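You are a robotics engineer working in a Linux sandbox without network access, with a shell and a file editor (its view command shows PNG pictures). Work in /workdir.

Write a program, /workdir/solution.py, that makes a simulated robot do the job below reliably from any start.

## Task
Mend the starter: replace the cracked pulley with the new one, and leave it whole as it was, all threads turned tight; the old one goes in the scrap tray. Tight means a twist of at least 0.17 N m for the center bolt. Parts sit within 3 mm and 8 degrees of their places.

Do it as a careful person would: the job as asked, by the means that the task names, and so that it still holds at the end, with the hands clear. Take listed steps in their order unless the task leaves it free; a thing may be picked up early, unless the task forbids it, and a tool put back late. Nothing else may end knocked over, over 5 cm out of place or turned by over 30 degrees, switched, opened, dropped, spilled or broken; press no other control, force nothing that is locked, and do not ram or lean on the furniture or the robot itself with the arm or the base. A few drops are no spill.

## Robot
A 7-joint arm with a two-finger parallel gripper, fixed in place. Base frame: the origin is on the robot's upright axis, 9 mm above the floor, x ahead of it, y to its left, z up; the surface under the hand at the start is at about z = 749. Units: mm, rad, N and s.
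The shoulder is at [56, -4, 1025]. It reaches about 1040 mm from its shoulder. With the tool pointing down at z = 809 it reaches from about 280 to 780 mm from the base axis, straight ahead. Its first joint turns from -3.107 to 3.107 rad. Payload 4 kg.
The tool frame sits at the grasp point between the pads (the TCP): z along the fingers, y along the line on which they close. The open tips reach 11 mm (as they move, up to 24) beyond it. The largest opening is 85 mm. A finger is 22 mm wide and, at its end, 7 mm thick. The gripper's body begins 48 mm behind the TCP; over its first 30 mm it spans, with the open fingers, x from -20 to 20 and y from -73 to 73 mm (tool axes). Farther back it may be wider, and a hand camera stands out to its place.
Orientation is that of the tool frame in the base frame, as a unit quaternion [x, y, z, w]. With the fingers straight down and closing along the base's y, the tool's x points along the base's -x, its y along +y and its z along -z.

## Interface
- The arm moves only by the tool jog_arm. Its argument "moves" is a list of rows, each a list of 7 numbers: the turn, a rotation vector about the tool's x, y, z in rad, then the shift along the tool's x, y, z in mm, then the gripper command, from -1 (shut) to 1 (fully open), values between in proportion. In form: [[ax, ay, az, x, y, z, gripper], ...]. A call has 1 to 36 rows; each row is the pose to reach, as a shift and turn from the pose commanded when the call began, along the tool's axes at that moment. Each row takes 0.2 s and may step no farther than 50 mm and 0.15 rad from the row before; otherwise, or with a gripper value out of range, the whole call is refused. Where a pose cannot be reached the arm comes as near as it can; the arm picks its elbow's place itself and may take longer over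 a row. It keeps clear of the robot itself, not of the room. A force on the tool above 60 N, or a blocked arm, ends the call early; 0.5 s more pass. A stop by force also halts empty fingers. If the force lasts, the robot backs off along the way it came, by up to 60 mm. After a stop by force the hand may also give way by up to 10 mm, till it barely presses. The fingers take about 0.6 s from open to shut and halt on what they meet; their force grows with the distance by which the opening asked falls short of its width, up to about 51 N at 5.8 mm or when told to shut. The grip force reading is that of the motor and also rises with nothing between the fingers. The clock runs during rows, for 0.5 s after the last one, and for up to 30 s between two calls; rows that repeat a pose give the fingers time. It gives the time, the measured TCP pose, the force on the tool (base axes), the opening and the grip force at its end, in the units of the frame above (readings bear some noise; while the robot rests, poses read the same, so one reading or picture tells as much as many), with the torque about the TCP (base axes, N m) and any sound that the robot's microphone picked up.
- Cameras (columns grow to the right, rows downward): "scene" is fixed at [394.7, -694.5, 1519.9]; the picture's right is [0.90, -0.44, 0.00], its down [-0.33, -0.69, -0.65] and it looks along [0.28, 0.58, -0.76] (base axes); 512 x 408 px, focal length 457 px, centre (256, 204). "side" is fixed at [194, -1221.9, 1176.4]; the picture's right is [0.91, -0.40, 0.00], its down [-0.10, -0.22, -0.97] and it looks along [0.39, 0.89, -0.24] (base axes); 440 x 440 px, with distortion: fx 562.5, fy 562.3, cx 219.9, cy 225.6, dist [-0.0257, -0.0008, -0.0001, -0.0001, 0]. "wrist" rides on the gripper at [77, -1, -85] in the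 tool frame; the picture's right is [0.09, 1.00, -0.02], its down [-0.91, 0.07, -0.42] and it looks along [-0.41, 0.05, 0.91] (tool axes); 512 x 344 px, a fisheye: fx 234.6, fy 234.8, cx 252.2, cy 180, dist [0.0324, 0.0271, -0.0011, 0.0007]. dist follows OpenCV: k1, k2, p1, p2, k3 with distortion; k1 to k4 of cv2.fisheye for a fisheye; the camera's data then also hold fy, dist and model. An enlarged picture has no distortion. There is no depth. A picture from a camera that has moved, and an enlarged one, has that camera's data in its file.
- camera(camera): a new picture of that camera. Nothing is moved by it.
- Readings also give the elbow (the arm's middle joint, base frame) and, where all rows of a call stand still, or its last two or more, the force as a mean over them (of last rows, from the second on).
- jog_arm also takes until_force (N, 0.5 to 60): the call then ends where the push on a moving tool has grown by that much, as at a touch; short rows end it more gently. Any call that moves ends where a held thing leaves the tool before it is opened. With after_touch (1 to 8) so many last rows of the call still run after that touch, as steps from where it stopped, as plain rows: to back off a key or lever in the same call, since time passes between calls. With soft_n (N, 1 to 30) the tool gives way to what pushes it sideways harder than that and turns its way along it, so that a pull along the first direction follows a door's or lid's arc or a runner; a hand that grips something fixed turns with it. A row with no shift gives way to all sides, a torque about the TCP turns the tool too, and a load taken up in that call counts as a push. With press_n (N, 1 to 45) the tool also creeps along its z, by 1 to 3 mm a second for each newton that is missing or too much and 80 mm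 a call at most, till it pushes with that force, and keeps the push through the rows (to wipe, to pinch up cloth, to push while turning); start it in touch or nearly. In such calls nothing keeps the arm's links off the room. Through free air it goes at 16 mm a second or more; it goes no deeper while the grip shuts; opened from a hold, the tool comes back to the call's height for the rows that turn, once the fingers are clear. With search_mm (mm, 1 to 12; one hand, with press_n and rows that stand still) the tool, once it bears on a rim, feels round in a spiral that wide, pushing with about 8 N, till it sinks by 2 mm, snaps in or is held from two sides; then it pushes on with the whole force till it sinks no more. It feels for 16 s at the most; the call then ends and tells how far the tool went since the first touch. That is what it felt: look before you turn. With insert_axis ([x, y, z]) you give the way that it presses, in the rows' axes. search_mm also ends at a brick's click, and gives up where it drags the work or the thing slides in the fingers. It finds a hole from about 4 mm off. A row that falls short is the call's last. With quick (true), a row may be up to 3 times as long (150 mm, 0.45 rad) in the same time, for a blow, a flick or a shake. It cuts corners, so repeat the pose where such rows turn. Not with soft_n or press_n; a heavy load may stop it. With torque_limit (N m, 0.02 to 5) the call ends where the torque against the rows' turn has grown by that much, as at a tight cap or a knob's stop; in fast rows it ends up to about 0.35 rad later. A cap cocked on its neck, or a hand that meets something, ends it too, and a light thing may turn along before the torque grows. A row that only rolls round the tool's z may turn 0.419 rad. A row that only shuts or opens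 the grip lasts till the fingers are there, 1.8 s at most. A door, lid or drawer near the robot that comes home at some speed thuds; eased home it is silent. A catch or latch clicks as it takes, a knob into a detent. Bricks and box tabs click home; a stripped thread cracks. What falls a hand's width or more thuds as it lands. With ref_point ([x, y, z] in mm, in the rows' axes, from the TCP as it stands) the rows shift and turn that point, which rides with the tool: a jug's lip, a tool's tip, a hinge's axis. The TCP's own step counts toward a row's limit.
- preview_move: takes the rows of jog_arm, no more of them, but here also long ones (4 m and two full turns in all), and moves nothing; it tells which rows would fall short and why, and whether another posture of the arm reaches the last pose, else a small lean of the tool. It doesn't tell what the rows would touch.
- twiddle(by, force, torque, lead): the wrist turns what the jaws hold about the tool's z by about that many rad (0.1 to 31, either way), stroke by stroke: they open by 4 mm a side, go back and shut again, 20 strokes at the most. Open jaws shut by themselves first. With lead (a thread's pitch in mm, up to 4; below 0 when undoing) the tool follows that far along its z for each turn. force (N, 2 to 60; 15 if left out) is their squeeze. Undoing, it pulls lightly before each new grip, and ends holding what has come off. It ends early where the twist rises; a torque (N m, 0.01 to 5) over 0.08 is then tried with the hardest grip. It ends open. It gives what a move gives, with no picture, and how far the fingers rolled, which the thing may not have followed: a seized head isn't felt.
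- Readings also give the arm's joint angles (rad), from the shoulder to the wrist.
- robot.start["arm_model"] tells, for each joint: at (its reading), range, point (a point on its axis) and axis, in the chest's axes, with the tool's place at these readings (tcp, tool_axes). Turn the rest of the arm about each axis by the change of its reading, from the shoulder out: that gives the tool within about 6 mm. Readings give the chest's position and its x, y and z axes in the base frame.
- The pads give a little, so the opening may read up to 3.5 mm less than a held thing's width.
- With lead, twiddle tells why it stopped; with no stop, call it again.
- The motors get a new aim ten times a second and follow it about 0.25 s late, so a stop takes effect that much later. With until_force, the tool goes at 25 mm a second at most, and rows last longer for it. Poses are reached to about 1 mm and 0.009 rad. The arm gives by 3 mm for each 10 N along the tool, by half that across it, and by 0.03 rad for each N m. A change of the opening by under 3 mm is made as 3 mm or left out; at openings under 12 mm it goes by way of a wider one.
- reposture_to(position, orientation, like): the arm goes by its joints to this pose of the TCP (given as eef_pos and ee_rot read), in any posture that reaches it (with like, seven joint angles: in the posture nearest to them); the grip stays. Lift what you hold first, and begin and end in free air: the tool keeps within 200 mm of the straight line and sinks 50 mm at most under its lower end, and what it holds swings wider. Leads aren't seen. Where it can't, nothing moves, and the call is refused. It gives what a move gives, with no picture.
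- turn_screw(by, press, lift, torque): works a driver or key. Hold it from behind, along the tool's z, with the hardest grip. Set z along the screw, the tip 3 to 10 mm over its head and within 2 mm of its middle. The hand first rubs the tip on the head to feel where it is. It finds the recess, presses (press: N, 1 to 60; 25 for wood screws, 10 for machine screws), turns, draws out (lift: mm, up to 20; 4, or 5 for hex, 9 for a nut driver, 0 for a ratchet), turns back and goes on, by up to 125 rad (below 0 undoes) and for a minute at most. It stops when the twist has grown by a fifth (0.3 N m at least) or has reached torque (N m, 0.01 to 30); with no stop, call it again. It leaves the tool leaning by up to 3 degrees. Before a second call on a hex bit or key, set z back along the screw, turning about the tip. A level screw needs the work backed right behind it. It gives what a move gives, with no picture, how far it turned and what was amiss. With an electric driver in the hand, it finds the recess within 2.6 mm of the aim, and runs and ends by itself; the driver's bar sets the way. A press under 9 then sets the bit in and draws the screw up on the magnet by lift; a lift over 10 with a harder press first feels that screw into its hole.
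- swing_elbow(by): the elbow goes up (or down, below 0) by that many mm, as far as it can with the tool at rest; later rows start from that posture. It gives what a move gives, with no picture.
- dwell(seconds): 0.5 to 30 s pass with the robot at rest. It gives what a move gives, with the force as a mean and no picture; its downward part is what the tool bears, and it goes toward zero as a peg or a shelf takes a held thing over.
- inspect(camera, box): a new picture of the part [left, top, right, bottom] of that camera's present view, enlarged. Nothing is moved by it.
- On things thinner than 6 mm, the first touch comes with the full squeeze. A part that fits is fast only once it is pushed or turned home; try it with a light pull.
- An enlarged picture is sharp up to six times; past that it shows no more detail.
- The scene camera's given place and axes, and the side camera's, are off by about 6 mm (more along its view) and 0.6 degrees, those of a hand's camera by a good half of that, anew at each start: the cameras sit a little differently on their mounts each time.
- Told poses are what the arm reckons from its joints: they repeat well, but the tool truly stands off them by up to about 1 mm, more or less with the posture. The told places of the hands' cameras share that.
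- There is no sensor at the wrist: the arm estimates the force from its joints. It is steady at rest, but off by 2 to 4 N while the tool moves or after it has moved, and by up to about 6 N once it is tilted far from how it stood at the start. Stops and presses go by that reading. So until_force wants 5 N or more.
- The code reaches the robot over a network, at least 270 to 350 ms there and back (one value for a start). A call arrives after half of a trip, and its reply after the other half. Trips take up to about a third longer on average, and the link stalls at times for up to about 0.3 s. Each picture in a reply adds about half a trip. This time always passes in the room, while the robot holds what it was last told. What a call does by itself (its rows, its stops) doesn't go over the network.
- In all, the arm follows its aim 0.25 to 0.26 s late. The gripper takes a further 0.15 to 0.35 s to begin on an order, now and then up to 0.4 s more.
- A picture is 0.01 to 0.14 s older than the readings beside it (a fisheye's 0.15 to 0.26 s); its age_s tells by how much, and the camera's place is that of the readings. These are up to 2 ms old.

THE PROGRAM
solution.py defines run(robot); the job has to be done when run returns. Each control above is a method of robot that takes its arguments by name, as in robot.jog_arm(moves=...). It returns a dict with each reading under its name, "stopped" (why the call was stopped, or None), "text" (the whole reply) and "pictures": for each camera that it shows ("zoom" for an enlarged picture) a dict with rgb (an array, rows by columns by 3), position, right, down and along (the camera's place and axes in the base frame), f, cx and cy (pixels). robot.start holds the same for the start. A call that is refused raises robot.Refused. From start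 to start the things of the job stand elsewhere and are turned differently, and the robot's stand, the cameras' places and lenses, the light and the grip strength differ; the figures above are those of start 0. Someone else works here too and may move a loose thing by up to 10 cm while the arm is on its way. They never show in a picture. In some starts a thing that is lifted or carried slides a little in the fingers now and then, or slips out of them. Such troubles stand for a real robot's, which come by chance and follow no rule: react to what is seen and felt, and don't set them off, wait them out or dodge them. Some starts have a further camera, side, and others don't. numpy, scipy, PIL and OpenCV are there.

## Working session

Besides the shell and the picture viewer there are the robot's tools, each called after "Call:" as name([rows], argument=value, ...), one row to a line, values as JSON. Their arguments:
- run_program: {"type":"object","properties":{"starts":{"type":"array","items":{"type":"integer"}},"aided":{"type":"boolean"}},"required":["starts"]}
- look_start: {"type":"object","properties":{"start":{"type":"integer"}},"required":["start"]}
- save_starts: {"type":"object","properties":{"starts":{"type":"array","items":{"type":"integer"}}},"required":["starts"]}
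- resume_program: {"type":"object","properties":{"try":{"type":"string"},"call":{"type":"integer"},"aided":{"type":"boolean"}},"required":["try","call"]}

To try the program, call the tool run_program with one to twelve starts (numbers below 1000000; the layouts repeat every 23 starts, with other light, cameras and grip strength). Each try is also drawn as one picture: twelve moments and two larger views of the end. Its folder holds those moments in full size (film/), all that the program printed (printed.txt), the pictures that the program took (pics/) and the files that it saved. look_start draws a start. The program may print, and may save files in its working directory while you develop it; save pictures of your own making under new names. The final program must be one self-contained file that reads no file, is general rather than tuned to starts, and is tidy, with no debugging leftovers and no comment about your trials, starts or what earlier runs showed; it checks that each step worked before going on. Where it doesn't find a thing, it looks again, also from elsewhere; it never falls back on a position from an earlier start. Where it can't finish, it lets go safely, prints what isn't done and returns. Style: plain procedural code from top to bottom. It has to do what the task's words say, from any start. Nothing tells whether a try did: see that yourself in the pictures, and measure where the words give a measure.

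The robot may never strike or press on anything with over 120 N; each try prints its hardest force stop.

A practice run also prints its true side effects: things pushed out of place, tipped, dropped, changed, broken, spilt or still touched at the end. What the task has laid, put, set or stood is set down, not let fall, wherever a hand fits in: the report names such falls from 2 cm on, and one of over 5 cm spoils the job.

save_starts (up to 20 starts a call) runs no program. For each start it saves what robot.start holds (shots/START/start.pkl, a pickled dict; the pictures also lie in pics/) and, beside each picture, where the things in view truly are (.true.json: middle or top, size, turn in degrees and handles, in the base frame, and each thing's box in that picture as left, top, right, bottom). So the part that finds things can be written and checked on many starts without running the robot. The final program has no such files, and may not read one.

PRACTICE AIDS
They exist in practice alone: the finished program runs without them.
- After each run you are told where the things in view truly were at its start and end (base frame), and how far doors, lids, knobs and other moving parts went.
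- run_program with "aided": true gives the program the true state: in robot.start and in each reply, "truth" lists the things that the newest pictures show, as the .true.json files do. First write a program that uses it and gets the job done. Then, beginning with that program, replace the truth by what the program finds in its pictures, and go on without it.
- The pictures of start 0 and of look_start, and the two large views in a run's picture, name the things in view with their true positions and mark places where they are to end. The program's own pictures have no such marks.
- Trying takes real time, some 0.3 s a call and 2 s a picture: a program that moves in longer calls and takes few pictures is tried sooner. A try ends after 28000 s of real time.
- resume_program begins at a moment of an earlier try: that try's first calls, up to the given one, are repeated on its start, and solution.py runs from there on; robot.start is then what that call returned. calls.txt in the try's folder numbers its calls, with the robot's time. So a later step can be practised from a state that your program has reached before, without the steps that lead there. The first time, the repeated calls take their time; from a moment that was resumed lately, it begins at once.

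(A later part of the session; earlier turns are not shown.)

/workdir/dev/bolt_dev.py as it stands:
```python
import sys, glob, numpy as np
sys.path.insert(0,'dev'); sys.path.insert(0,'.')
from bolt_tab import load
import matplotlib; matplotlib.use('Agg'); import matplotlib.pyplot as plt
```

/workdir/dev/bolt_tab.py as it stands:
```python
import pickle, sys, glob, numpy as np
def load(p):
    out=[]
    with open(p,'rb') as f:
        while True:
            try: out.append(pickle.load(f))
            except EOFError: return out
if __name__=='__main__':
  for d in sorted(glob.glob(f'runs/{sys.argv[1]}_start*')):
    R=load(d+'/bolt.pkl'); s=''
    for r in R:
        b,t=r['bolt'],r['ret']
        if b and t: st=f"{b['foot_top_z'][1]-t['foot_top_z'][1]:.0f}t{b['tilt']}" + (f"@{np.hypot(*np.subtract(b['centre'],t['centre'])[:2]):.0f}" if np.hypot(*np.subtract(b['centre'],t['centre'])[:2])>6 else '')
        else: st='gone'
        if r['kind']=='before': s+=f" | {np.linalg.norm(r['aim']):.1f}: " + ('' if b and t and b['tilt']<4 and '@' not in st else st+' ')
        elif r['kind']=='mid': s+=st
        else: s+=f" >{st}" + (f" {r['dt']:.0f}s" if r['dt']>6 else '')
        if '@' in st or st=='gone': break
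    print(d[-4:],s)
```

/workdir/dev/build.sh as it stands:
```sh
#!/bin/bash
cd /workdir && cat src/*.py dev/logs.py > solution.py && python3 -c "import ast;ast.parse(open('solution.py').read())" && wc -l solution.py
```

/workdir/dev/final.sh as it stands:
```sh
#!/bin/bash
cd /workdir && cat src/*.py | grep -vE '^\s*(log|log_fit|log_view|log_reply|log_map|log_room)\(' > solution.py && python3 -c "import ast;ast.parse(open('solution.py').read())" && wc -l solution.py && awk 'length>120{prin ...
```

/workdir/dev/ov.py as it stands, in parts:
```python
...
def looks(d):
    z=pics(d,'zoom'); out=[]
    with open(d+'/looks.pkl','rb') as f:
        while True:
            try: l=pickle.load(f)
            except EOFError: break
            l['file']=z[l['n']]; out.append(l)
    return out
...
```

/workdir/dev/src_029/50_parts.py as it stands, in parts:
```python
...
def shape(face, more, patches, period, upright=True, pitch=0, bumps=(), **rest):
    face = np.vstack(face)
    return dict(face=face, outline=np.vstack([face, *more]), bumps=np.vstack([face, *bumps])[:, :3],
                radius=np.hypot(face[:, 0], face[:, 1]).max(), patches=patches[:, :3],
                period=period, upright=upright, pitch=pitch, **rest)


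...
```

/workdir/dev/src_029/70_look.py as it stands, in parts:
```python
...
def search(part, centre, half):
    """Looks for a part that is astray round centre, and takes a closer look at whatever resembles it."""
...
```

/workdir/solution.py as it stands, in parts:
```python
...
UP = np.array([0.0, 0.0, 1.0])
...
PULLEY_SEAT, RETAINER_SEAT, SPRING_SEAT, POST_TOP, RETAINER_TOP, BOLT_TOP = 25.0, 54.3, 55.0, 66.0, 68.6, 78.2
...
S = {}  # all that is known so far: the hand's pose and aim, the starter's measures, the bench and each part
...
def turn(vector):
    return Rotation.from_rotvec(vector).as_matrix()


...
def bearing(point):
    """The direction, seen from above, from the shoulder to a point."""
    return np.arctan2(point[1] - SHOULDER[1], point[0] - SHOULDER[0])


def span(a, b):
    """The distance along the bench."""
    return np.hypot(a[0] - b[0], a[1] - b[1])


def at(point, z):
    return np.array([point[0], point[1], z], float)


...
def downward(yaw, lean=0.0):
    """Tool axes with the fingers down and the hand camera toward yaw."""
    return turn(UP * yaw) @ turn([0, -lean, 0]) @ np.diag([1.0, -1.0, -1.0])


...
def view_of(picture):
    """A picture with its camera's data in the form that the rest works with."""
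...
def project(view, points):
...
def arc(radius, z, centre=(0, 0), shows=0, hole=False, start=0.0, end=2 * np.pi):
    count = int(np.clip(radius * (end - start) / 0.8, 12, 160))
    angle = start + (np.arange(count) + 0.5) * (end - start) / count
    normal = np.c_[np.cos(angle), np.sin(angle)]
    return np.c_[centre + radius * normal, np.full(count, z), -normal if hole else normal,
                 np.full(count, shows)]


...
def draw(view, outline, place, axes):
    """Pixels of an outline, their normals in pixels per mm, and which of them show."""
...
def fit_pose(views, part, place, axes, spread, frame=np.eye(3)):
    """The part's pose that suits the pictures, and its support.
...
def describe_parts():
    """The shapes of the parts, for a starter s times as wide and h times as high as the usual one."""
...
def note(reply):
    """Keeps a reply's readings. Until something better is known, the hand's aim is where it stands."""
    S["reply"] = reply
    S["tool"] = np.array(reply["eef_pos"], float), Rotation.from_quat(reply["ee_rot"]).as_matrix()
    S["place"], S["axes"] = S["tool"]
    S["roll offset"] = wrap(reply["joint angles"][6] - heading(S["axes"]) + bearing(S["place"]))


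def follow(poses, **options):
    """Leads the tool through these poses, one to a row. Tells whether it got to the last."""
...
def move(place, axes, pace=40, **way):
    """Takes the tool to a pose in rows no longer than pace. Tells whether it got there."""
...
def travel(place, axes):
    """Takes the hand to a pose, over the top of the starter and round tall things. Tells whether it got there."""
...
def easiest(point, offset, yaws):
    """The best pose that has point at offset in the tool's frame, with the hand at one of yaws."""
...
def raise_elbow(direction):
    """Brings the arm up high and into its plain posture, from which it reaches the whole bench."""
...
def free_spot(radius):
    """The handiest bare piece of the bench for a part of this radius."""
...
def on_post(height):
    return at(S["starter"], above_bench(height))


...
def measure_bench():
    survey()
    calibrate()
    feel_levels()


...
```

```bash
cd /workdir && rm dev/bolt_dev.py; cat > dev/exp_drift.py <<'E'


def run(robot):
    S.update({"robot": robot, "opening": 85.0, "load": 0, "height": 1.0, "camera error": np.zeros(6), "spots taken": []})
    note(robot.start)
    lens = view_of(robot.start["pictures"]["wrist"])
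    S["lens"] = dict(lens, eye=(lens["eye"] - S["place"]) @ S["axes"], axes=S["axes"].T @ lens["axes"])
    measure_bench()
    rng = np.random.default_rng(int(S["starter"][0] * 10)); out = []
    S["opening"] = 35.0
    spot = free_spot(42)
    def tip(): return S["tool"][0] + S["tool"][1][:, 2] * 22
    for k in range(48):
        variant = k % 4
        if variant == 0:
            yaws = bearing(S["starter"]) + rng.uniform(-2, 2) + np.array([-0.3, 0, 0.3])
        place, axes = easiest(on_post(BOLT_TOP + 25), [0, 0, 22], yaws)
        target = place + axes[:, 2] * 22
        travel(place + 0.3 * at(spot - place, 0), axes) if k == 0 else move(place + 0.3 * at(spot - place, -20), turn(UP * rng.uniform(-.2, .2)) @ axes)
        move(place, axes, 22); move(place, axes, pace=10)
        errs = [tip() - target]
        def down(z, step, correct):
            aim = S["place"] + (target - tip()) if correct else place
            n = max(int(round((S["place"][2] - z) / step)), 1)
            follow([(at(aim, h), S["axes"]) for h in np.linspace(S["place"][2], z, n + 1)[1:]], until_force=6)
            errs.append(tip() - target)
        z = place[2]
        if variant == 0: down(z - 9, 1.5, False)
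        if variant == 1: down(z - 4.5, 1.5, False); down(z - 9, 1.5, True)
        if variant == 2: down(z - 3, 1.5, False); down(z - 5.5, 1.25, True); down(z - 9, 1.5, True)
        if variant == 3: down(z - 4.5, 1.5, False); down(z - 18, 1.5, True)
        out.append((variant, bearing(place), errs))
    pickle.dump(out, open("drift.pkl", "wb"))
E
dev/build.sh && cat dev/exp_drift.py >> solution.py; grep -h -B3 -A1 "lowered" runs/025_start143/log.txt | tail -12 | cut -c1-200; grep -n "log(" src/*.py | grep -i -E "lower|press|search"
```

```text
1424 solution.py
--
749.9 took retainer 36.8 36.896 [ 0.21 -0.34  0.08]
759.0 #41 held retainer [648.08 111.56 793.56] 0.0 0.1 sup 0.98 err [ 0.08 -0.44 -0.44]  tilt 0
759.0 shift [-0.3   0.52 -0.37] [-0.01  0.01  0.  ]
765.4 lowered [1.1  0.33 0.4 ] [-1.0, 0.3, 1.8]
772.7 #42 see retainer [648.69 112.65 773.03] 0.0 0.0 sup 0.97 err [-0.31 -0.35  0.03]  tilt 0
--
1060.2 #48 see tray [ 572.97 -141.8   720.57] -15.6 0.0 sup 0.74 err [-1.03  0.2   0.57] 0.4 tilt 0
1060.2 #49 held old pulley [ 572.91 -141.54  760.35] -157.7 0.2 sup 0.94 err [-1.09 -0.54 -0.65] 0.3 tilt 0
1060.2 shift [0.34 0.47 0.36] [-0.01 -0.12  0.05]
1069.9 lowered [ 0.66 -0.23 -0.16] [-0.9, 0.2, 0.9]
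1076.3 #50 see old pulley [ 573.21 -141.19  723.7 ] -157.6 0.0 sup 0.96 err [-0.79 -0.19 -0.3 ] 0.4 tilt 0
src/70_look.py:98:    log("SEARCH", part["name"])
src/80_steps.py:258:    log("lowered", S["tool"][0] - place, S["reply"]["ft_force"])
src/80_steps.py:263:        log("pressed", search, S["tool"][0] - place, S["reply"]["ft_force"])
```

Call:
run_program(starts=[156,158,162,1025], aided=true)

```text
start 156: the program ran to its end; ended at 518 s after 284 calls; force stops 0; side effects: the hand isn't clear of rc bolt; picture: runs/034_start156/film.png
truly, at the start (base frame, mm): new pulley middle [532.0, -497.0, 770.0], turned -175.0 degrees; starter pawl middle [588.0, -345.0, 801.0], turned -104.0 degrees; starter pawl middle [599.0, -277.0, 801.0], turned 76.0 degrees; pawl retainer middle [593.0, -311.0, 815.0], turned -104.0 degrees; center bolt middle [593.0, -311.0, 819.0], turned -104.0 degrees; cracked pulley middle [593.0, -311.0, 794.0], turned -104.0 degrees; scrap tray top [656.0, 14.0, 760.0], turned -116.0 degrees
truly, at the end (base frame, mm): new pulley middle [532.0, -497.0, 770.0], turned -175.0 degrees; starter pawl middle [588.0, -345.0, 801.0], turned -104.0 degrees; starter pawl middle [599.0, -277.0, 801.0], turned 76.0 degrees; pawl retainer middle [593.0, -311.0, 815.0], turned -104.0 degrees; center bolt middle [593.0, -311.0, 819.0], turned -104.0 degrees; cracked pulley middle [593.0, -311.0, 794.0], turned -104.0 degrees; scrap tray top [656.0, 14.0, 760.0], turned -116.0 degrees; leaflet middle [861.0, -452.0, 883.0], turned -110.0 degrees; scrap tray middle [656.0, 14.0, 766.0], turned -116.0 degrees

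start 158: the program ran to its end; ended at 488 s after 280 calls; force stops 0; side effects: the hand isn't clear of rc retainer; picture: runs/034_start158/film.png
truly, at the start (base frame, mm): new pulley middle [272.0, -670.0, 818.0], turned -154.0 degrees; starter pawl middle [386.0, -567.0, 848.0], turned -148.0 degrees; starter pawl middle [447.0, -521.0, 848.0], turned 32.0 degrees; pawl retainer middle [417.0, -544.0, 863.0], turned -148.0 degrees; center bolt middle [417.0, -544.0, 867.0], turned -148.0 degrees; cracked pulley middle [417.0, -544.0, 842.0], turned -148.0 degrees; scrap tray top [615.0, -353.0, 807.0], turned -168.0 degrees
truly, at the end (base frame, mm): new pulley middle [272.0, -670.0, 818.0], turned -154.0 degrees; starter pawl middle [386.0, -567.0, 848.0], turned -148.0 degrees; starter pawl middle [447.0, -521.0, 848.0], turned 32.0 degrees; pawl retainer middle [417.0, -544.0, 863.0], turned -148.0 degrees; center bolt middle [417.0, -544.0, 867.0], turned -148.0 degrees; cracked pulley middle [417.0, -544.0, 842.0], turned -148.0 degrees; scrap tray top [615.0, -353.0, 807.0], turned -168.0 degrees; scrap tray middle [615.0, -353.0, 814.0], turned -168.0 degrees; leaflet middle [553.0, -875.0, 940.0], turned -149.0 degrees

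start 162: the program ran to its end; ended at 520 s after 279 calls; force stops 0; side effects: the hand isn't clear of rc spring; picture: runs/034_start162/film.png
truly, at the start (base frame, mm): new pulley middle [566.0, -95.0, 725.0], turned -33.0 degrees; starter pawl middle [778.0, -40.0, 754.0], turned -77.0 degrees; pawl retainer middle [768.0, -9.0, 768.0], turned -77.0 degrees; center bolt middle [768.0, -9.0, 772.0], turned -77.0 degrees; cracked pulley middle [768.0, -9.0, 748.0], turned -77.0 degrees; scrap tray top [649.0, 221.0, 715.0], turned -60.0 degrees; brake fluid bottle middle [420.0, 53.0, 821.0], turned 40.0 degrees; scrap tray middle [649.0, 221.0, 722.0], turned -60.0 degrees
truly, at the end (base frame, mm): new pulley middle [566.0, -95.0, 725.0], turned -33.0 degrees; starter pawl middle [778.0, -40.0, 754.0], turned -77.0 degrees; starter pawl middle [759.0, 23.0, 754.0], turned 103.0 degrees; pawl retainer middle [768.0, -9.0, 768.0], turned -77.0 degrees; center bolt middle [768.0, -9.0, 772.0], turned -77.0 degrees; cracked pulley middle [768.0, -9.0, 748.0], turned -77.0 degrees; scrap tray top [649.0, 221.0, 715.0], turned -60.0 degrees; leaflet middle [1025.0, -36.0, 840.0], turned -83.0 degrees; scrap tray middle [649.0, 221.0, 722.0], turned -60.0 degrees; brake fluid bottle middle [420.0, 53.0, 821.0], turned 40.0 degrees

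start 1025: the program ran to its end; ended at 511 s after 283 calls; force stops 0; side effects: the hand isn't clear of rc retainer; picture: runs/034_start1025/film.png
truly, at the start (base frame, mm): new pulley middle [680.0, -254.0, 794.0], turned 158.0 degrees; starter pawl middle [744.0, -116.0, 826.0], turned -79.0 degrees; starter pawl middle [724.0, -45.0, 826.0], turned 101.0 degrees; pawl retainer middle [734.0, -80.0, 841.0], turned -79.0 degrees; center bolt middle [734.0, -80.0, 845.0], turned -79.0 degrees; cracked pulley middle [734.0, -80.0, 819.0], turned -79.0 degrees; scrap tray top [699.0, 298.0, 783.0], turned -53.0 degrees; mineral spirits bottle middle [500.0, -59.0, 910.0], turned -58.0 degrees
truly, at the end (base frame, mm): new pulley middle [680.0, -254.0, 794.0], turned 158.0 degrees; starter pawl middle [744.0, -116.0, 826.0], turned -79.0 degrees; starter pawl middle [724.0, -45.0, 826.0], turned 101.0 degrees; pawl retainer middle [734.0, -80.0, 841.0], turned -79.0 degrees; center bolt middle [734.0, -80.0, 845.0], turned -79.0 degrees; cracked pulley middle [734.0, -80.0, 819.0], turned -79.0 degrees; scrap tray top [699.0, 298.0, 783.0], turned -53.0 degrees; mineral spirits bottle middle [500.0, -59.0, 910.0], turned -58.0 degrees; leaflet middle [999.0, -148.0, 920.0], turned -94.0 degrees; scrap tray middle [699.0, 298.0, 790.0], turned -53.0 degrees
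```

```bash
cd /workdir && dev/final.sh; cat > dev/drift_tab.py <<'E'
import pickle, glob, sys, numpy as np
np.set_printoptions(precision=2,suppress=True,linewidth=200)
A={}
for d in sorted(glob.glob(f'runs/{sys.argv[1]}_start*')):
    for v,b,e in pickle.load(open(d+'/drift.pkl','rb')):
        M=np.array([[np.cos(b),np.sin(b)],[-np.sin(b),np.cos(b)]])
        A.setdefault(v,[]).append(np.array(e)[:,:2]@M.T)
for v,e in A.items():
    e=np.array(e); print('variant',v,len(e))
    for k in range(e.shape[1]):
        n=np.linalg.norm(e[:,k],axis=1)
        print('   ',k,'mean',e[:,k].mean(0),'sd',e[:,k].std(0),'rms %.2f max %.2f'%(np.sqrt((n**2).mean()),n.max()), 'slope on prev', np.array([np.polyfit(e[:,k-1,i],e[:,k,i],1)[0] for i in (0,1)]) if k else '')
E
python3 dev/drift_tab.py 034; grep -h -B4 "pressed" runs/02[58]_start*/log.txt | grep -E "held|pressed" | cut -c1-90 | head -30
```

```text
1363 solution.py
variant 0 48
    0 mean [-0.03 -0.  ] sd [0.28 0.24] rms 0.37 max 0.67 slope on prev 
    1 mean [0.09 0.  ] sd [0.34 0.23] rms 0.42 max 0.73 slope on prev [0.19 0.32]
variant 1 48
    0 mean [0. 0.] sd [0.31 0.24] rms 0.39 max 0.91 slope on prev 
    1 mean [ 0.09 -0.08] sd [0.32 0.26] rms 0.43 max 0.91 slope on prev [-0.11  0.1 ]
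    2 mean [0.08 0.07] sd [0.41 0.38] rms 0.57 max 1.10 slope on prev [-0.83 -0.76]
variant 2 48
    0 mean [ 0.08 -0.02] sd [0.34 0.26] rms 0.43 max 1.02 slope on prev 
    1 mean [ 0.09 -0.04] sd [0.33 0.23] rms 0.42 max 0.88 slope on prev [0.   0.32]
    2 mean [-0.01  0.05] sd [0.44 0.43] rms 0.62 max 1.18 slope on prev [-0.91 -1.11]
    3 mean [ 0.06 -0.  ] sd [0.39 0.36] rms 0.53 max 0.98 slope on prev [-0.36 -0.46]
variant 3 48
    0 mean [ 0.01 -0.03] sd [0.27 0.31] rms 0.42 max 0.90 slope on prev 
    1 mean [0.07 0.05] sd [0.35 0.28] rms 0.46 max 1.05 slope on prev [-0.22  0.07]
    2 mean [ 0.1  -0.04] sd [0.38 0.4 ] rms 0.57 max 1.19 slope on prev [-0.7  -0.86]
621.7 #32 held first pawl [655.49  75.47 793.62] -84.3 0.2 sup 1.0 err [-1.51 -0.53 -1.38]
629.5 pressed 0 [0.44 0.03 3.94] [-1.3, 0.0, 7.2]
646.5 pressed 2 [ 0.14  0.93 -0.16] [-3.0, -3.0, 8.7]
683.0 #32 held first pawl [ 637.26 -313.25  782.63] 83.7 0.2 sup 0.81 err [-0.74 -0.25  0.
690.1 pressed 0 [-0.64  0.1  10.15] [-3.6, -0.4, 7.8]
695.2   note ['the tool went since the first touch: [-1.0, 0.7, -9.4]', 'stopped in row 10
695.2 pressed 2 [-1.44  0.7   0.65] [-0.6, -1.4, 0.3]
698.3 #29 held new pulley [ 453.74 -547.62  805.23] 40.3 0.3 sup 0.86 err [-0.26  0.38 -0.
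709.4 pressed 0 [-0.22  0.09  8.81] [-0.7, -0.1, -2.6]
727.5 pressed 2 [-0.22  0.39 -1.79] [-1.1, 1.2, 6.0]
669.2 #29 held new pulley [ 684.66 -269.05  729.55] -88.3 0.4 sup 0.95 err [-0.34 -1.05 -0
678.7 pressed 0 [-0.11 -0.37 20.19] [-2.7, 1.2, 6.0]
682.3   note ['the tool went since the first touch: [0.0, -0.2, -20.6]', 'stopped in row 1
682.3 pressed 2 [-0.31 -0.47 -0.51] [-1.1, 0.4, 0.8]
717.4 #32 held first pawl [ 687.44 -300.89  730.59] -88.0 0.3 sup 1.0 err [-0.56  0.11 -0.
724.6 pressed 0 [-0.59  0.4   3.09] [-0.9, 0.5, 0.3]
742.1 pressed 2 [-1.19  0.9   0.09] [-3.3, 0.2, 9.0]
779.8 #35 held second pawl [ 681.53 -236.2   730.03] 92.2 0.2 sup 1.0 err [-0.47 -0.2   0.
787.1 pressed 0 [ 1.32 -0.01  9.14] [-2.3, 1.2, 7.2]
793.2   note ['the tool went since the first touch: [-2.3, 1.5, -9.4]', 'stopped in row 10
793.2 pressed 2 [-1.08  1.39 -0.26] [-2.0, 0.2, 1.7]
707.5 #32 held first pawl [ 572.66 -242.9   713.58] 85.8 0.0 sup 1.0 err [-0.34  0.1  -0.4
714.8 pressed 0 [0.17 0.42 3.57] [0.0, -0.4, -0.3]
732.4 pressed 2 [ 0.27 -0.38 -0.63] [1.1, 1.3, 6.2]
773.9 #35 held second pawl [ 571.35 -312.13  713.74] -94.4 0.4 sup 0.98 err [-0.65  0.87 -
781.5 pressed 0 [-0.14  0.04  4.86] [0.0, 0.3, 0.9]
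799.2 pressed 2 [ 0.36 -0.26 -0.04] [-3.3, 4.3, 8.8]
635.0 #32 held first pawl [ 670.15 -124.41  868.3 ] -79.3 0.2 sup 1.0 err [-0.85 -0.41 -0.
642.8 pressed 0 [ 1.2  -0.03  0.33] [-1.7, 3.1, 6.0]
787.9 #35 held second pawl [725.07 -44.93 854.21] 101.3 0.4 sup 0.82 err [ 1.07 -0.93  1.2
```

```bash
cd /workdir && cat > dev/exp_drift2.py <<'E'


def run(robot):
    S.update({"robot": robot, "opening": 85.0, "load": 0, "height": 1.0, "camera error": np.zeros(6), "spots taken": []})
    note(robot.start)
    raise_elbow(-0.3)
    place, axes = np.array([600.0, -100, 1050]), downward(-0.2)
    move(place + UP * 60, axes); move(place, axes)
    out = []
    def raw(z, n, **o):
        rows = [[0, 0, 0, 0, 0, z * (k + 1) / n, 1] for k in range(n)]
        note(robot.jog_arm(moves=rows, **o)); errs.append(S["tool"][0] - place)
    for k in range(20 * 7):
        variant = k % 7
        move(place + [20, 0, 0], axes); move(place, axes, pace=10)
        errs = [S["tool"][0] - place]
        if variant == 0: raw(0, 2)
        if variant == 1: raw(0, 2, press_n=5); raw(0, 2, press_n=5)
        if variant == 2: raw(0.4, 1); raw(0.4, 1)
        if variant == 3: raw(0.9, 1); raw(0.9, 1)
        if variant == 4: raw(1.9, 1); raw(1.9, 1)
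        if variant == 5: raw(6, 4, soft_n=20); raw(6, 4, soft_n=20)
        if variant == 6: raw(6, 4); raw(6, 4)
        out.append((variant, bearing(place), errs))
    pickle.dump(out, open("drift.pkl", "wb"))
E
dev/build.sh && cat dev/exp_drift2.py >> solution.py
```

```text
1424 solution.py
```

Call:
run_program(starts=[160], aided=true)

```text
start 160: the program ran to its end; ended at 745 s after 544 calls; force stops 0; side effects: none; picture: runs/035_start160/film.png
truly, at the start (base frame, mm): new pulley middle [587.0, 110.0, 756.0], turned -10.0 degrees; starter pawl middle [657.0, -206.0, 784.0], turned -88.0 degrees; starter pawl middle [650.0, -143.0, 784.0], turned 92.0 degrees; pawl retainer middle [654.0, -175.0, 798.0], turned -88.0 degrees; center bolt middle [654.0, -175.0, 801.0], turned -88.0 degrees; cracked pulley middle [654.0, -175.0, 778.0], turned -88.0 degrees; scrap tray top [615.0, -427.0, 747.0], turned -68.0 degrees; paint can middle [436.0, -143.0, 817.0], turned 36.0 degrees; scrap tray middle [615.0, -427.0, 753.0], turned -68.0 degrees
truly, at the end (base frame, mm): new pulley middle [587.0, 110.0, 756.0], turned -10.0 degrees; starter pawl middle [657.0, -206.0, 784.0], turned -88.0 degrees; starter pawl middle [650.0, -143.0, 784.0], turned 92.0 degrees; pawl retainer middle [654.0, -175.0, 798.0], turned -88.0 degrees; center bolt middle [654.0, -175.0, 801.0], turned -88.0 degrees; cracked pulley middle [654.0, -175.0, 778.0], turned -88.0 degrees; scrap tray top [615.0, -427.0, 747.0], turned -68.0 degrees; paint can middle [436.0, -143.0, 817.0], turned 36.0 degrees; leaflet middle [878.0, -169.0, 868.0], turned -100.0 degrees; scrap tray middle [615.0, -427.0, 753.0], turned -68.0 degrees
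```

```bash
cd /workdir && dev/final.sh; python3 dev/drift_tab.py 035; python3 - <<'E'
import pickle, numpy as np
np.set_printoptions(precision=2,suppress=True,linewidth=200)
o=pickle.load(open('/workdir/runs/035_start160/drift.pkl','rb'))
for v in range(7):
    e=np.array([x[2] for x in o if x[0]==v]); d=np.diff(e,axis=1)
    print(v,'step mean',d.mean(0).ravel(),'sd',d.std(0).ravel())
E
```

```text
1363 solution.py
variant 0 20
    0 mean [-0.01  0.04] sd [0.5 0.3] rms 0.59 max 1.02 slope on prev 
    1 mean [0.07 0.1 ] sd [0.45 0.23] rms 0.52 max 1.12 slope on prev [0.78 0.68]
variant 1 20
    0 mean [-0.1  -0.13] sd [0.38 0.34] rms 0.53 max 1.14 slope on prev 
    1 mean [ 0.03 -0.15] sd [0.37 0.3 ] rms 0.50 max 0.76 slope on prev [0.65 0.54]
    2 mean [ 0.09 -0.2 ] sd [0.48 0.27] rms 0.59 max 1.00 slope on prev [1.17 0.83]
variant 2 20
    0 mean [-0.29  0.02] sd [0.37 0.35] rms 0.59 max 1.30 slope on prev 
    1 mean [-0.18  0.07] sd [0.35 0.33] rms 0.52 max 1.20 slope on prev [0.93 0.91]
    2 mean [-0.23  0.05] sd [0.32 0.33] rms 0.52 max 0.90 slope on prev [0.8  0.95]
variant 3 20
    0 mean [ 0.07 -0.11] sd [0.36 0.32] rms 0.50 max 0.86 slope on prev 
    1 mean [ 0.1 -0.1] sd [0.34 0.35] rms 0.51 max 1.12 slope on prev [0.62 0.64]
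    2 mean [ 0.17 -0.08] sd [0.34 0.26] rms 0.47 max 1.00 slope on prev [0.82 0.65]
variant 4 20
    0 mean [-0.14 -0.03] sd [0.36 0.34] rms 0.52 max 0.94 slope on prev 
    1 mean [0.02 0.03] sd [0.32 0.28] rms 0.43 max 0.67 slope on prev [0.76 0.74]
    2 mean [0.09 0.  ] sd [0.31 0.26] rms 0.42 max 0.67 slope on prev [0.82 0.79]
variant 5 20
    0 mean [-0.22 -0.06] sd [0.45 0.3 ] rms 0.59 max 1.03 slope on prev 
    1 mean [-0.04 -0.03] sd [0.35 0.22] rms 0.42 max 0.71 slope on prev [0.48 0.62]
    2 mean [-0.19 -0.04] sd [0.42 0.2 ] rms 0.50 max 0.90 slope on prev [0.7  0.71]
variant 6 20
    0 mean [ 0.1  -0.03] sd [0.4  0.32] rms 0.52 max 1.03 slope on prev 
    1 mean [0.16 0.06] sd [0.35 0.26] rms 0.47 max 1.00 slope on prev [0.4  0.34]
    2 mean [ 0.05 -0.03] sd [0.4  0.19] rms 0.44 max 1.00 slope on prev [0.77 0.54]
0 step mean [ 0.09  0.05 -0.22] sd [0.22 0.18 0.19]
1 step mean [ 0.12 -0.04 -4.23  0.06 -0.06 -3.88] sd [0.29 0.3  0.76 0.22 0.12 0.86]
2 step mean [ 0.13  0.03 -0.33 -0.06 -0.   -0.46] sd [0.08 0.06 0.21 0.16 0.11 0.54]
3 step mean [ 0.03  0.01 -1.    0.07  0.   -0.88] sd [0.31 0.29 0.47 0.19 0.2  0.32]
4 step mean [ 0.16  0.03 -2.06  0.07 -0.04 -1.69] sd [0.19 0.16 0.41 0.17 0.16 0.44]
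5 step mean [ 0.18 -0.01 -6.2  -0.14  0.02 -6.19] sd [0.35 0.19 0.46 0.34 0.17 0.39]
6 step mean [ 0.08  0.08 -6.17 -0.12 -0.06 -6.1 ] sd [0.36 0.36 0.44 0.29 0.19 0.4 ]
```

```bash
cd /workdir && cat > dev/post_fit.py <<'E'
import sys, glob, os, numpy as np
sys.path.insert(0,'dev'); sys.path.insert(0,'.')
from bolt_tab import load
from PIL import Image
import solution as s
np.set_printoptions(precision=2,suppress=True,linewidth=200)
A=[]
for d in sorted(sum([glob.glob(f'runs/{n}_start*') for n in sys.argv[1:]],[])):
    if not os.path.exists(d+'/looks.pkl'): continue
    L=load(d+'/looks.pkl'); Z=sorted(glob.glob(d+'/pics/*_zoom.png'))
    if not Z: continue
    first=[l for l in L if l['name']=='spring'][0]['starter']; last=L[-1]['starter']; P=[]
    for l in L:
        if l['name'] in('spring','housing','new pulley') and l['kind']=='see' and s.span(l['place'],last)<4:
            k,h=l['size'],l['height']
            v=dict(l['view'],rgb=np.array(Image.open(Z[l['n']]).convert('RGB')))
            part=s.shape([s.arc(6.5*k,0),s.arc(5.3*k,0,hole=True)],[],s.arc(6*k,0),0,blur=0.3)
            c=s.at(last,last[2]+66*h)
            fits=[s.fit_pose([v],part,c+np.array([dx,dy,0]),np.eye(3),[2,2,.01,1e-4,1e-4,1e-4]) for dx in(-.8,0,.8) for dy in (-.8,0,.8)]
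            p,_,sup=max(fits,key=lambda f:f[2]); P.append((l['name'][0],(p-last)[:2],round(sup,2)))
            if d.endswith('143') and l['name']=='spring':
                im=v['rgb'].copy(); px=s.draw(v,part['outline'],p,np.eye(3))[0].round().astype(int); im[px[:,1],px[:,0]]=[0,255,0]; Image.fromarray(im).resize((900,900)).save('dev/post.png')
    sp=[p[1] for p in P if p[0]=='s']
    print(d[5:],'first-last',(first-last)[:2],*[f"{a}{b}{c}" for a,b,c in P])
    A.append(((first-last)[:2],sp[0],sp[-1]))
A=np.array(A)
print('post-last rms',np.sqrt((A[:,2]**2).mean()),'post-first',np.sqrt(((A[:,2]-A[:,0])**2).mean()),'post-post',np.sqrt(((A[:,2]-A[:,1])**2).mean()))
E
python3 dev/post_fit.py 025 028
```

```text
025_start143 first-last [-0.06 -0.05] s[-0.19  0.01]0.36 s[-0.11 -0.02]0.38 h[-0.26  1.09]0.41 n[-0.77 -0.33]0.54 s[0.19 0.15]0.35
025_start144 first-last [ 0.09 -0.06] s[ 0.01 -0.45]0.35 s[-0.08 -0.44]0.36 h[-0.29 -0.27]0.4 n[-1.1   0.37]0.5 s[ 0.29 -0.43]0.36
025_start145 first-last [-0.17  0.16] s[ 0.04 -0.32]0.37 s[ 0.01 -0.1 ]0.37 h[ 0.34 -0.46]0.42 n[ 0.05 -0.47]0.5 s[ 0.31 -0.56]0.39
025_start146 first-last [-0.14  0.24] s[-0.36 -0.37]0.39 s[-0.2  -0.33]0.38 h[ 1.12 -0.96]0.44 n[-0.79  0.57]0.51 s[-1.01  0.28]0.37
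025_start147 first-last [0.03 0.01] s[-0.01 -1.25]0.41 s[0.53 0.32]0.39 h[-1.05 -0.2 ]0.41 n[-1.2   0.11]0.54 s[-0.14  0.82]0.38
025_start148 first-last [-0.08  0.06] s[-0.28 -0.36]0.37 s[-0.18 -0.24]0.36 h[0.07 0.  ]0.44 n[1.25 0.3 ]0.57 s[-0.83  0.97]0.37
025_start149 first-last [-0.08 -0.18] s[-0.53 -0.64]0.36 s[-0.57 -0.62]0.39 h[-0.12  0.39]0.46 n[ 0.44 -0.01]0.53 s[-0.4   0.07]0.37
025_start150 first-last [0.05 0.09] s[0.11 0.36]0.44 s[-0.05  0.24]0.47 h[ 0.86 -1.19]0.46 n[ 0.18 -0.14]0.55 s[ 0.13 -0.16]0.45
025_start151 first-last [-0.08 -0.16] s[-0.38 -0.55]0.38 s[-0.41 -0.55]0.36 h[-0.77 -1.03]0.41 n[-0.29 -1.59]0.52 s[-0.42 -0.15]0.35
025_start152 first-last [-0.11  0.1 ] s[-0.12 -1.53]0.4 s[-0.88  0.68]0.39 h[ 0.27 -0.14]0.44 n[-0.46  0.75]0.56 s[0.18 1.24]0.42
025_start153 first-last [0.   0.01] s[-0.25 -0.14]0.37 s[0.34 0.07]0.37 h[ 0.14 -0.27]0.4 n[-0.41  0.19]0.49 s[ 0.9  -1.13]0.36
025_start154 first-last [-0.2   0.05] s[-0.92 -0.95]0.38 s[-1.43 -0.31]0.39 h[-0.19  0.97]0.42 n[0.25 0.83]0.49 s[0.73 0.71]0.35
post-last rms 0.6209555854858415 post-first 0.6117758531664644 post-post 1.0012747295433027
```

View /workdir/dev/post.png

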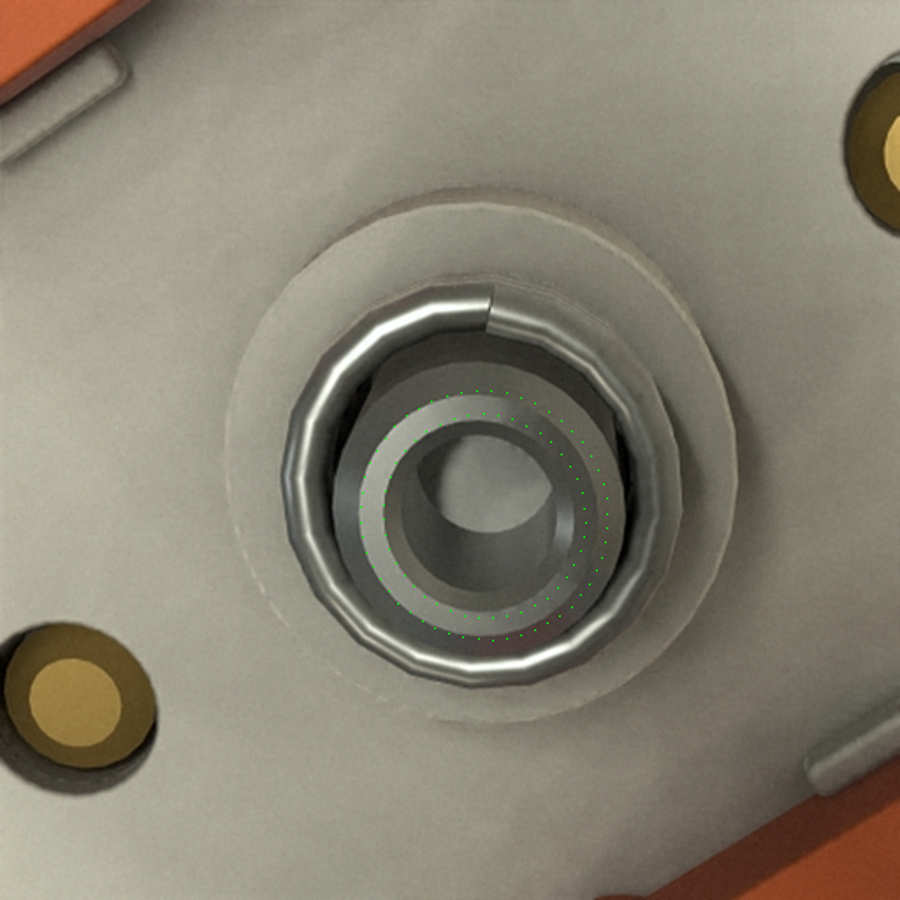

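```bash
cd /workdir; md5sum solution.py dev/final_029.py; sed -i 's/s.arc(6.5\*k,0),s.arc(5.3\*k,0,hole=True)/s.arc(6.29*k,0),s.arc(4.93*k,0,hole=True)/' dev/post_fit.py && python3 dev/post_fit.py 025 024 023
```

```text
aafa065b6c0db0f6740206004a7a6b35  solution.py
aafa065b6c0db0f6740206004a7a6b35  dev/final_029.py
024_start111 first-last [ 0.08 -0.03] s[-0.1  -0.02]0.99 s[-0.05 -0.07]0.99 h[-0.28 -0.08]1.0 n[-0.1  -0.17]0.99 s[ 0.12 -0.07]0.99
024_start112 first-last [-0.06  0.09] s[0.31 0.2 ]1.0 s[0.11 0.08]1.0 h[ 0.14 -0.01]1.0 n[0.09 0.31]0.89 s[0.25 0.28]1.0
024_start113 first-last [-0.07 -0.01] s[-0.11 -0.16]0.99 s[-0.08 -0.2 ]1.0 h[ 0.11 -0.07]1.0 n[0.14 0.02]1.0 s[0.02 0.25]1.0
024_start114 first-last [0.11 0.04] s[-0.19  0.17]0.97 s[-0.11  0.22]0.99 h[-0.12 -0.13]0.99 n[0.06 0.05]0.92 s[ 0.13 -0.25]0.9
024_start115 first-last [ 0.04 -0.18] s[ 0.03 -0.07]1.0 s[-0.01 -0.08]1.0 h[-0.2   0.12]0.99 n[-0.16 -0.31]0.94 s[ 0.17 -0.01]1.0
024_start116 first-last [-0.05 -0.02] s[ 0.22 -0.18]1.0 s[ 0.1  -0.05]1.0 h[0.01 0.05]1.0 n[-0.12 -0.4 ]0.95 s[ 0.1  -0.25]0.96
024_start117 first-last [-0.04 -0.02] s[ 0.29 -0.1 ]0.99 s[ 0.34 -0.14]0.99 h[0.25 0.06]1.0 n[0.05 0.08]1.0 s[ 0.18 -0.15]0.99
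024_start118 first-last [ 0.11 -0.05] s[-0.12 -0.05]1.0 s[-0.36 -0.15]1.0 h[-0.16  0.04]1.0 n[-0.23 -0.36]0.7 n[-0.13 -0.26]1.0 s[-0.04  0.24]0.97
024_start119 first-last [-0.21 -0.15] s[-0.2   0.07]1.0 s[-0.31  0.02]1.0 h[0.07 0.03]1.0 n[-0.16 -0.15]0.96 s[-0.03 -0.15]1.0
024_start120 first-last [-0.01 -0.16] s[-0.1   0.05]1.0 s[-0.04  0.07]1.0 h[-0.03  0.33]1.0 n[0.15 0.16]1.0 s[0.18 0.78]0.93
025_start143 first-last [-0.06 -0.05] s[-0.15  0.34]0.99 s[-0.08  0.29]0.98 h[0.12 0.03]1.0 n[ 0.32 -0.01]0.98 s[-0.1   0.31]0.97
025_start144 first-last [ 0.09 -0.06] s[-0.1  -0.13]0.97 s[-0.09 -0.12]0.97 h[-0.27  0.02]0.97 n[-0.06  0.18]0.97 s[-0.01 -0.32]0.98
025_start145 first-last [-0.17  0.16] s[ 0.25 -0.09]1.0 s[0.24 0.11]1.0 h[ 0.16 -0.25]1.0 n[ 0.05 -0.25]1.0 s[ 0.13 -0.32]1.0
025_start146 first-last [-0.14  0.24] s[-0.28 -0.13]0.95 s[-0.2  -0.07]0.95 h[-0.07 -0.27]0.96 n[-0.28 -0.2 ]0.91 s[0.04 0.19]0.96
025_start147 first-last [0.03 0.01] s[0.17 0.25]0.98 s[0.24 0.24]0.97 h[0.02 0.12]0.98 n[-0.15 -0.01]0.91 s[ 0.51 -0.02]0.97
025_start148 first-last [-0.08  0.06] s[-0.28 -0.06]1.0 s[ 0.03 -0.03]1.0 h[0.1  0.26]0.97 n[0.06 0.35]0.95 s[-0.32  0.05]1.0
025_start149 first-last [-0.08 -0.18] s[-0.5  -0.31]0.94 s[-0.54 -0.29]0.93 h[0.17 0.29]0.99 n[0.21 0.15]0.96 s[-0.06  0.09]1.0
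025_start150 first-last [0.05 0.09] s[0.1  0.08]0.99 s[0.17 0.05]0.99 h[0.09 0.03]0.94 n[0.37 0.1 ]0.94 s[0.15 0.09]0.99
025_start151 first-last [-0.08 -0.16] s[-0.04 -0.4 ]0.92 s[-0.07 -0.43]0.9 h[-0.09 -0.05]1.0 n[-0.05  0.04]0.84 s[-0.1  -0.24]0.91
025_start152 first-last [-0.11  0.1 ] s[-0.1  -0.05]0.97 s[-0.13 -0.07]0.97 h[0.05 0.  ]0.94 n[-0.15 -0.23]0.99 s[-0.08  0.17]0.94
025_start153 first-last [0.   0.01] s[-0.01  0.08]1.0 s[0.01 0.07]1.0 h[0.03 0.01]0.98 n[-0.07  0.12]0.96 s[-0.06  0.16]0.97
025_start154 first-last [-0.2   0.05] s[-0.47 -0.02]0.91 s[-0.5   0.15]0.9 h[ 0.09 -0.03]0.99 n[ 0.01 -0.14]0.98 s[-0.03 -0.01]0.95
post-last rms 0.21748192810623784 post-first 0.24091327163627113 post-post 0.23923292184428338
```

```bash
cd /workdir && grep -E "size|height|camera|calib" runs/030_start1025/log.txt | head -5 | cut -c1-220; python3 - <<'E'
import sys, glob, json, numpy as np
sys.path.insert(0,'dev'); sys.path.insert(0,'.')
from bolt_tab import load
from PIL import Image
import solution as s
np.set_printoptions(precision=2,suppress=True,linewidth=200)
L=load('runs/033_start1025/looks.pkl'); l=L[-1]
k,h,st=l['size'],l['height'],l['starter']; print(k,h,st)
s.S.update(size=k,height=h,starter=st); s.describe_parts()
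def V(n):
    j=json.load(open(f'runs/029_start1025/pics/{n}_zoom.json'))
    j['rgb']=np.array(Image.open(f'runs/029_start1025/pics/{n}_zoom.png').convert('RGB')); return s.view_of(j)
ims=[]
def fit(n,part,z,spread=[2,2,.01,1e-4,1e-4,1e-4]):
    v=V(n); c=s.at(st,st[2]+z)
    fits=[s.fit_pose([v],part,c+np.array([dx,dy,0]),np.eye(3),spread) for dx in(-2,-1,0,1,2) for dy in (-2,-1,0,1,2)]
    p,a,sup=max(fits,key=lambda f:f[2]); print(n,p-c,round(sup,2),'eye',v['eye']-st)
    im=v['rgb'].copy(); px=s.draw(v,part['outline'],p,a)[0].round().astype(int).clip(0,len(im)-1); im[px[:,1],px[:,0]]=[0,255,0]
    cc=s.project(v,c+[0,0,14*(z!=66*h)]).astype(int); ims.append(Image.fromarray(im).crop((cc[0]-100,cc[1]-100,cc[0]+100,cc[1]+100)).resize((500,500),Image.BICUBIC))
post=s.shape([s.arc(6.29*k,0),s.arc(4.93*k,0,hole=True)],[],s.arc(6*k,0),0,blur=0.3)
fit(331,post,66*h); fit(343,s.S['retainer'],66*h+9); fit(352,s.S['retainer'],54.3*h)
Z=sorted(glob.glob('runs/029_start1025/pics/*_zoom.png')); print([z[-12:-9] for z in Z[:10]])
for z in Z[2:7]: fit(z[-12:-9],s.S['retainer'],54.3*h)
W=Image.new('RGB',(1500,500))
for i,im in enumerate(ims[:3]): W.paste(im,(500*i,0))
W.save('dev/b1025b.png')
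E
```

```text
1.0489326062153126 1.0094830521555993 [734.77 -79.17 778.68]
331 [ 1.01  0.48 -0.  ] 0.38 eye [ 15.73 -17.53 207.02]
343 [ 0.63 -4.05  0.  ] 0.77 eye [ 55.03 -56.43 184.32]
352 [ 0.8  -4.89  0.  ] 0.43 eye [ 14.83 -17.73 199.72]
['014', '018', '023', '027', '031', '035', '104', '105', '116', '126']
023 [ 2.64 -4.04  0.  ] 0.7 eye [ 53.13 -14.53 295.02]
027 [3.49 1.68 0.  ] 0.51 eye [ -4.27  78.37 215.92]
031 [ 2.3  -3.39  0.  ] 0.49 eye [ 36.93  -3.73 215.32]
035 [-3.23 -2.55  0.  ] 0.64 eye [-29.47 -82.23 215.22]
104 [2.49 3.29 0.  ] 0.46 eye [  0.53  24.57 199.12]grep: runs/030_start1025/log.txt: No such file or directory
```

View /workdir/dev/b1025b.png

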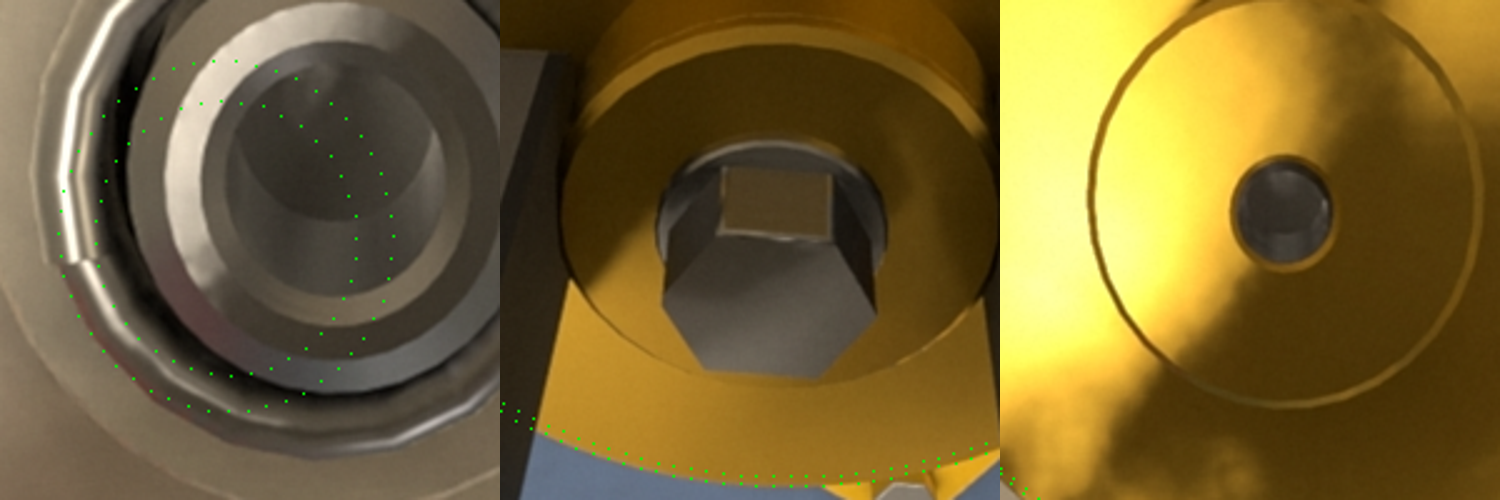

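```bash
cd /workdir && python3 - <<'E'
import glob,re
n=0
for f in sorted(glob.glob('runs/0[123]*/log.txt')):
    cur=None
    for l in open(f):
        m=re.search(r'took (\D+?) \d',l)
        if m: cur=m.group(1)
        if cur=='retainer' and ' lowered' in l: last=l; n+=1
        if cur=='retainer' and ' pressed' in l:
            if 'pressed 0' in l: print('\n'+f[5:-8],last.split('lowered')[1].strip(),end='')
            print(' >',l.split('pressed')[1].split(']')[0]+']',end='')
print('\n',n)
E
sed -n 100,125p runs/034_start156/calls.txt | awk '{printf "%.1f ", $2-p; p=$2}'; echo; grep -h -A1 "held retainer" runs/025_*/log.txt | grep shift | awk '{$1="";print}' | cut -d']' -f1 | paste - - - -
```

```text
015_start11 [ 0.65 -0.56  4.13] [-1.4, 0.6, 0.2] >  0 [ 1.15 -0.66  3.83]
019_start124 [0.51 0.46 3.09] [-0.7, -0.1, 2.1] >  0 [0.51 0.36 3.09]
024_start119 [ 0.2  -0.23  1.36] [-0.9, -0.8, 0.2] >  0 [ 0.2  -0.23  1.26] >  2 [-1.1   0.07  1.26] >  3.5 [-3.6  -0.83  1.06]
025_start151 [ 0.66 -0.43  2.01] [0.6, -0.2, -0.5] >  0 [ 0.66 -0.43  2.01] >  2 [ 0.36 -0.73  2.01] >  3.5 [-0.54  0.37  1.91]
032_start1025 [-0.24 -0.29  1.69] [-0.8, 0.8, 1.1] >  0 [-0.34 -0.79  1.19]
032_start1025 [0.24 0.01 1.65] [-0.2, -0.9, 0.7] >  0 [0.24 0.01 1.65] >  2 [-2.86  1.51  0.75]
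032_start115 [1.06 0.56 1.42] [1.0, 2.5, 2.0] >  0 [0.96 0.66 1.32] >  2 [1.26 0.36 1.22] >  3.5 [1.86 0.36 1.42]
032_start115 [-0.15 -0.81  1.26] [-1.7, -1.9, 0.2] >  0 [-0.05 -0.81  1.06]
032_start115 [ 0.5 -0.1  1.6] [0.5, -1.0, 1.7] >  0 [0.5 0.  1.5] >  2 [0.5 0.2 1.5] >  3.5 [-2.3 -0.1  1.3]
032_start115 [1.03 1.36 1.29] [0.8, 0.6, 0.7] >  0 [0.93 1.36 1.19]
032_start115 [0.17 0.07 1.25] [-2.0, -0.9, 1.3] >  0 [0.07 0.07 1.15]
032_start146 [ 0.35 -1.41 10.2 ] [0.3, 0.4, 0.2] >  0 [ 1.15  0.09 10.2 ] >  2 [-0.75 -1.31  9.4 ] >  3.5 [ 6.25  7.39 10.1 ]
033_start155 [3.38 1.56 8.65] [-0.1, 0.6, 2.6] >  0 [4.98 1.76 8.65] >  2 [-0.82  4.46  7.25] >  3.5 [0.08 4.46 7.35]
033_start158 [ 0.36 -0.67  1.3 ] [-0.6, -0.7, -0.6] >  0 [ 0.26 -0.67  1.2 ]
033_start159 [-1.32 -0.05  5.57] [-4.2, 1.7, 2.1] >  0 [-1.02  0.45  0.67]
033_start161 [-0.24 -0.45  1.65] [-0.2, -0.6, 0.6] >  0 [-0.14 -0.45  1.75] >  2 [-0.24 -1.35  1.75] >  3.5 [-1.64 -1.45  1.75]
 258
202.1 1.6 2.6 1.5 1.9 1.5 2.1 1.4 1.9 1.5 1.4 1.5 1.6 1.8 1.5 1.2 1.2 1.3 1.5 1.9 1.4 1.4 2.7 2.2 1.8 1.5 
 shift [ 0.21 -0.3 0.66	 shift [-0.3 0.52 -0.37	 shift [0.03 0.15 0.34	 shift [-0.06 0.01 -0.43
 shift [ 0.31 -0.11 0.27	 shift [0.49 0.08 0.52	 shift [ 0.91 0.49 -0.07	 shift [ 0.05 0.46 -0.04
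 shift [-0.3 0.01 -0.13	 shift [-0.2 -0.18 0.31	 shift [-0.18 0.39 0.1 	 shift [ 0.29 -0.08 0.09
 shift [ 0.31 0.29 -0.2 	 shift [ 0.51 -0.04 -0.28	 shift [-0.52 -0.03 0.44	 shift [-0.29 -0.16 -0.21
 shift [-0.4 0.28 0.08	 shift [0.12 0.21 0.17	 shift [ 0.19 0.19 -0.38	 shift [-0.37 -0.49 -0.26
 shift [-0.52 0.28 0.16	 shift [-0.35 -0.05 -0.1 	 shift [0.21 0.08 0.12	 shift [ 0.06 -0.05 0.11
```

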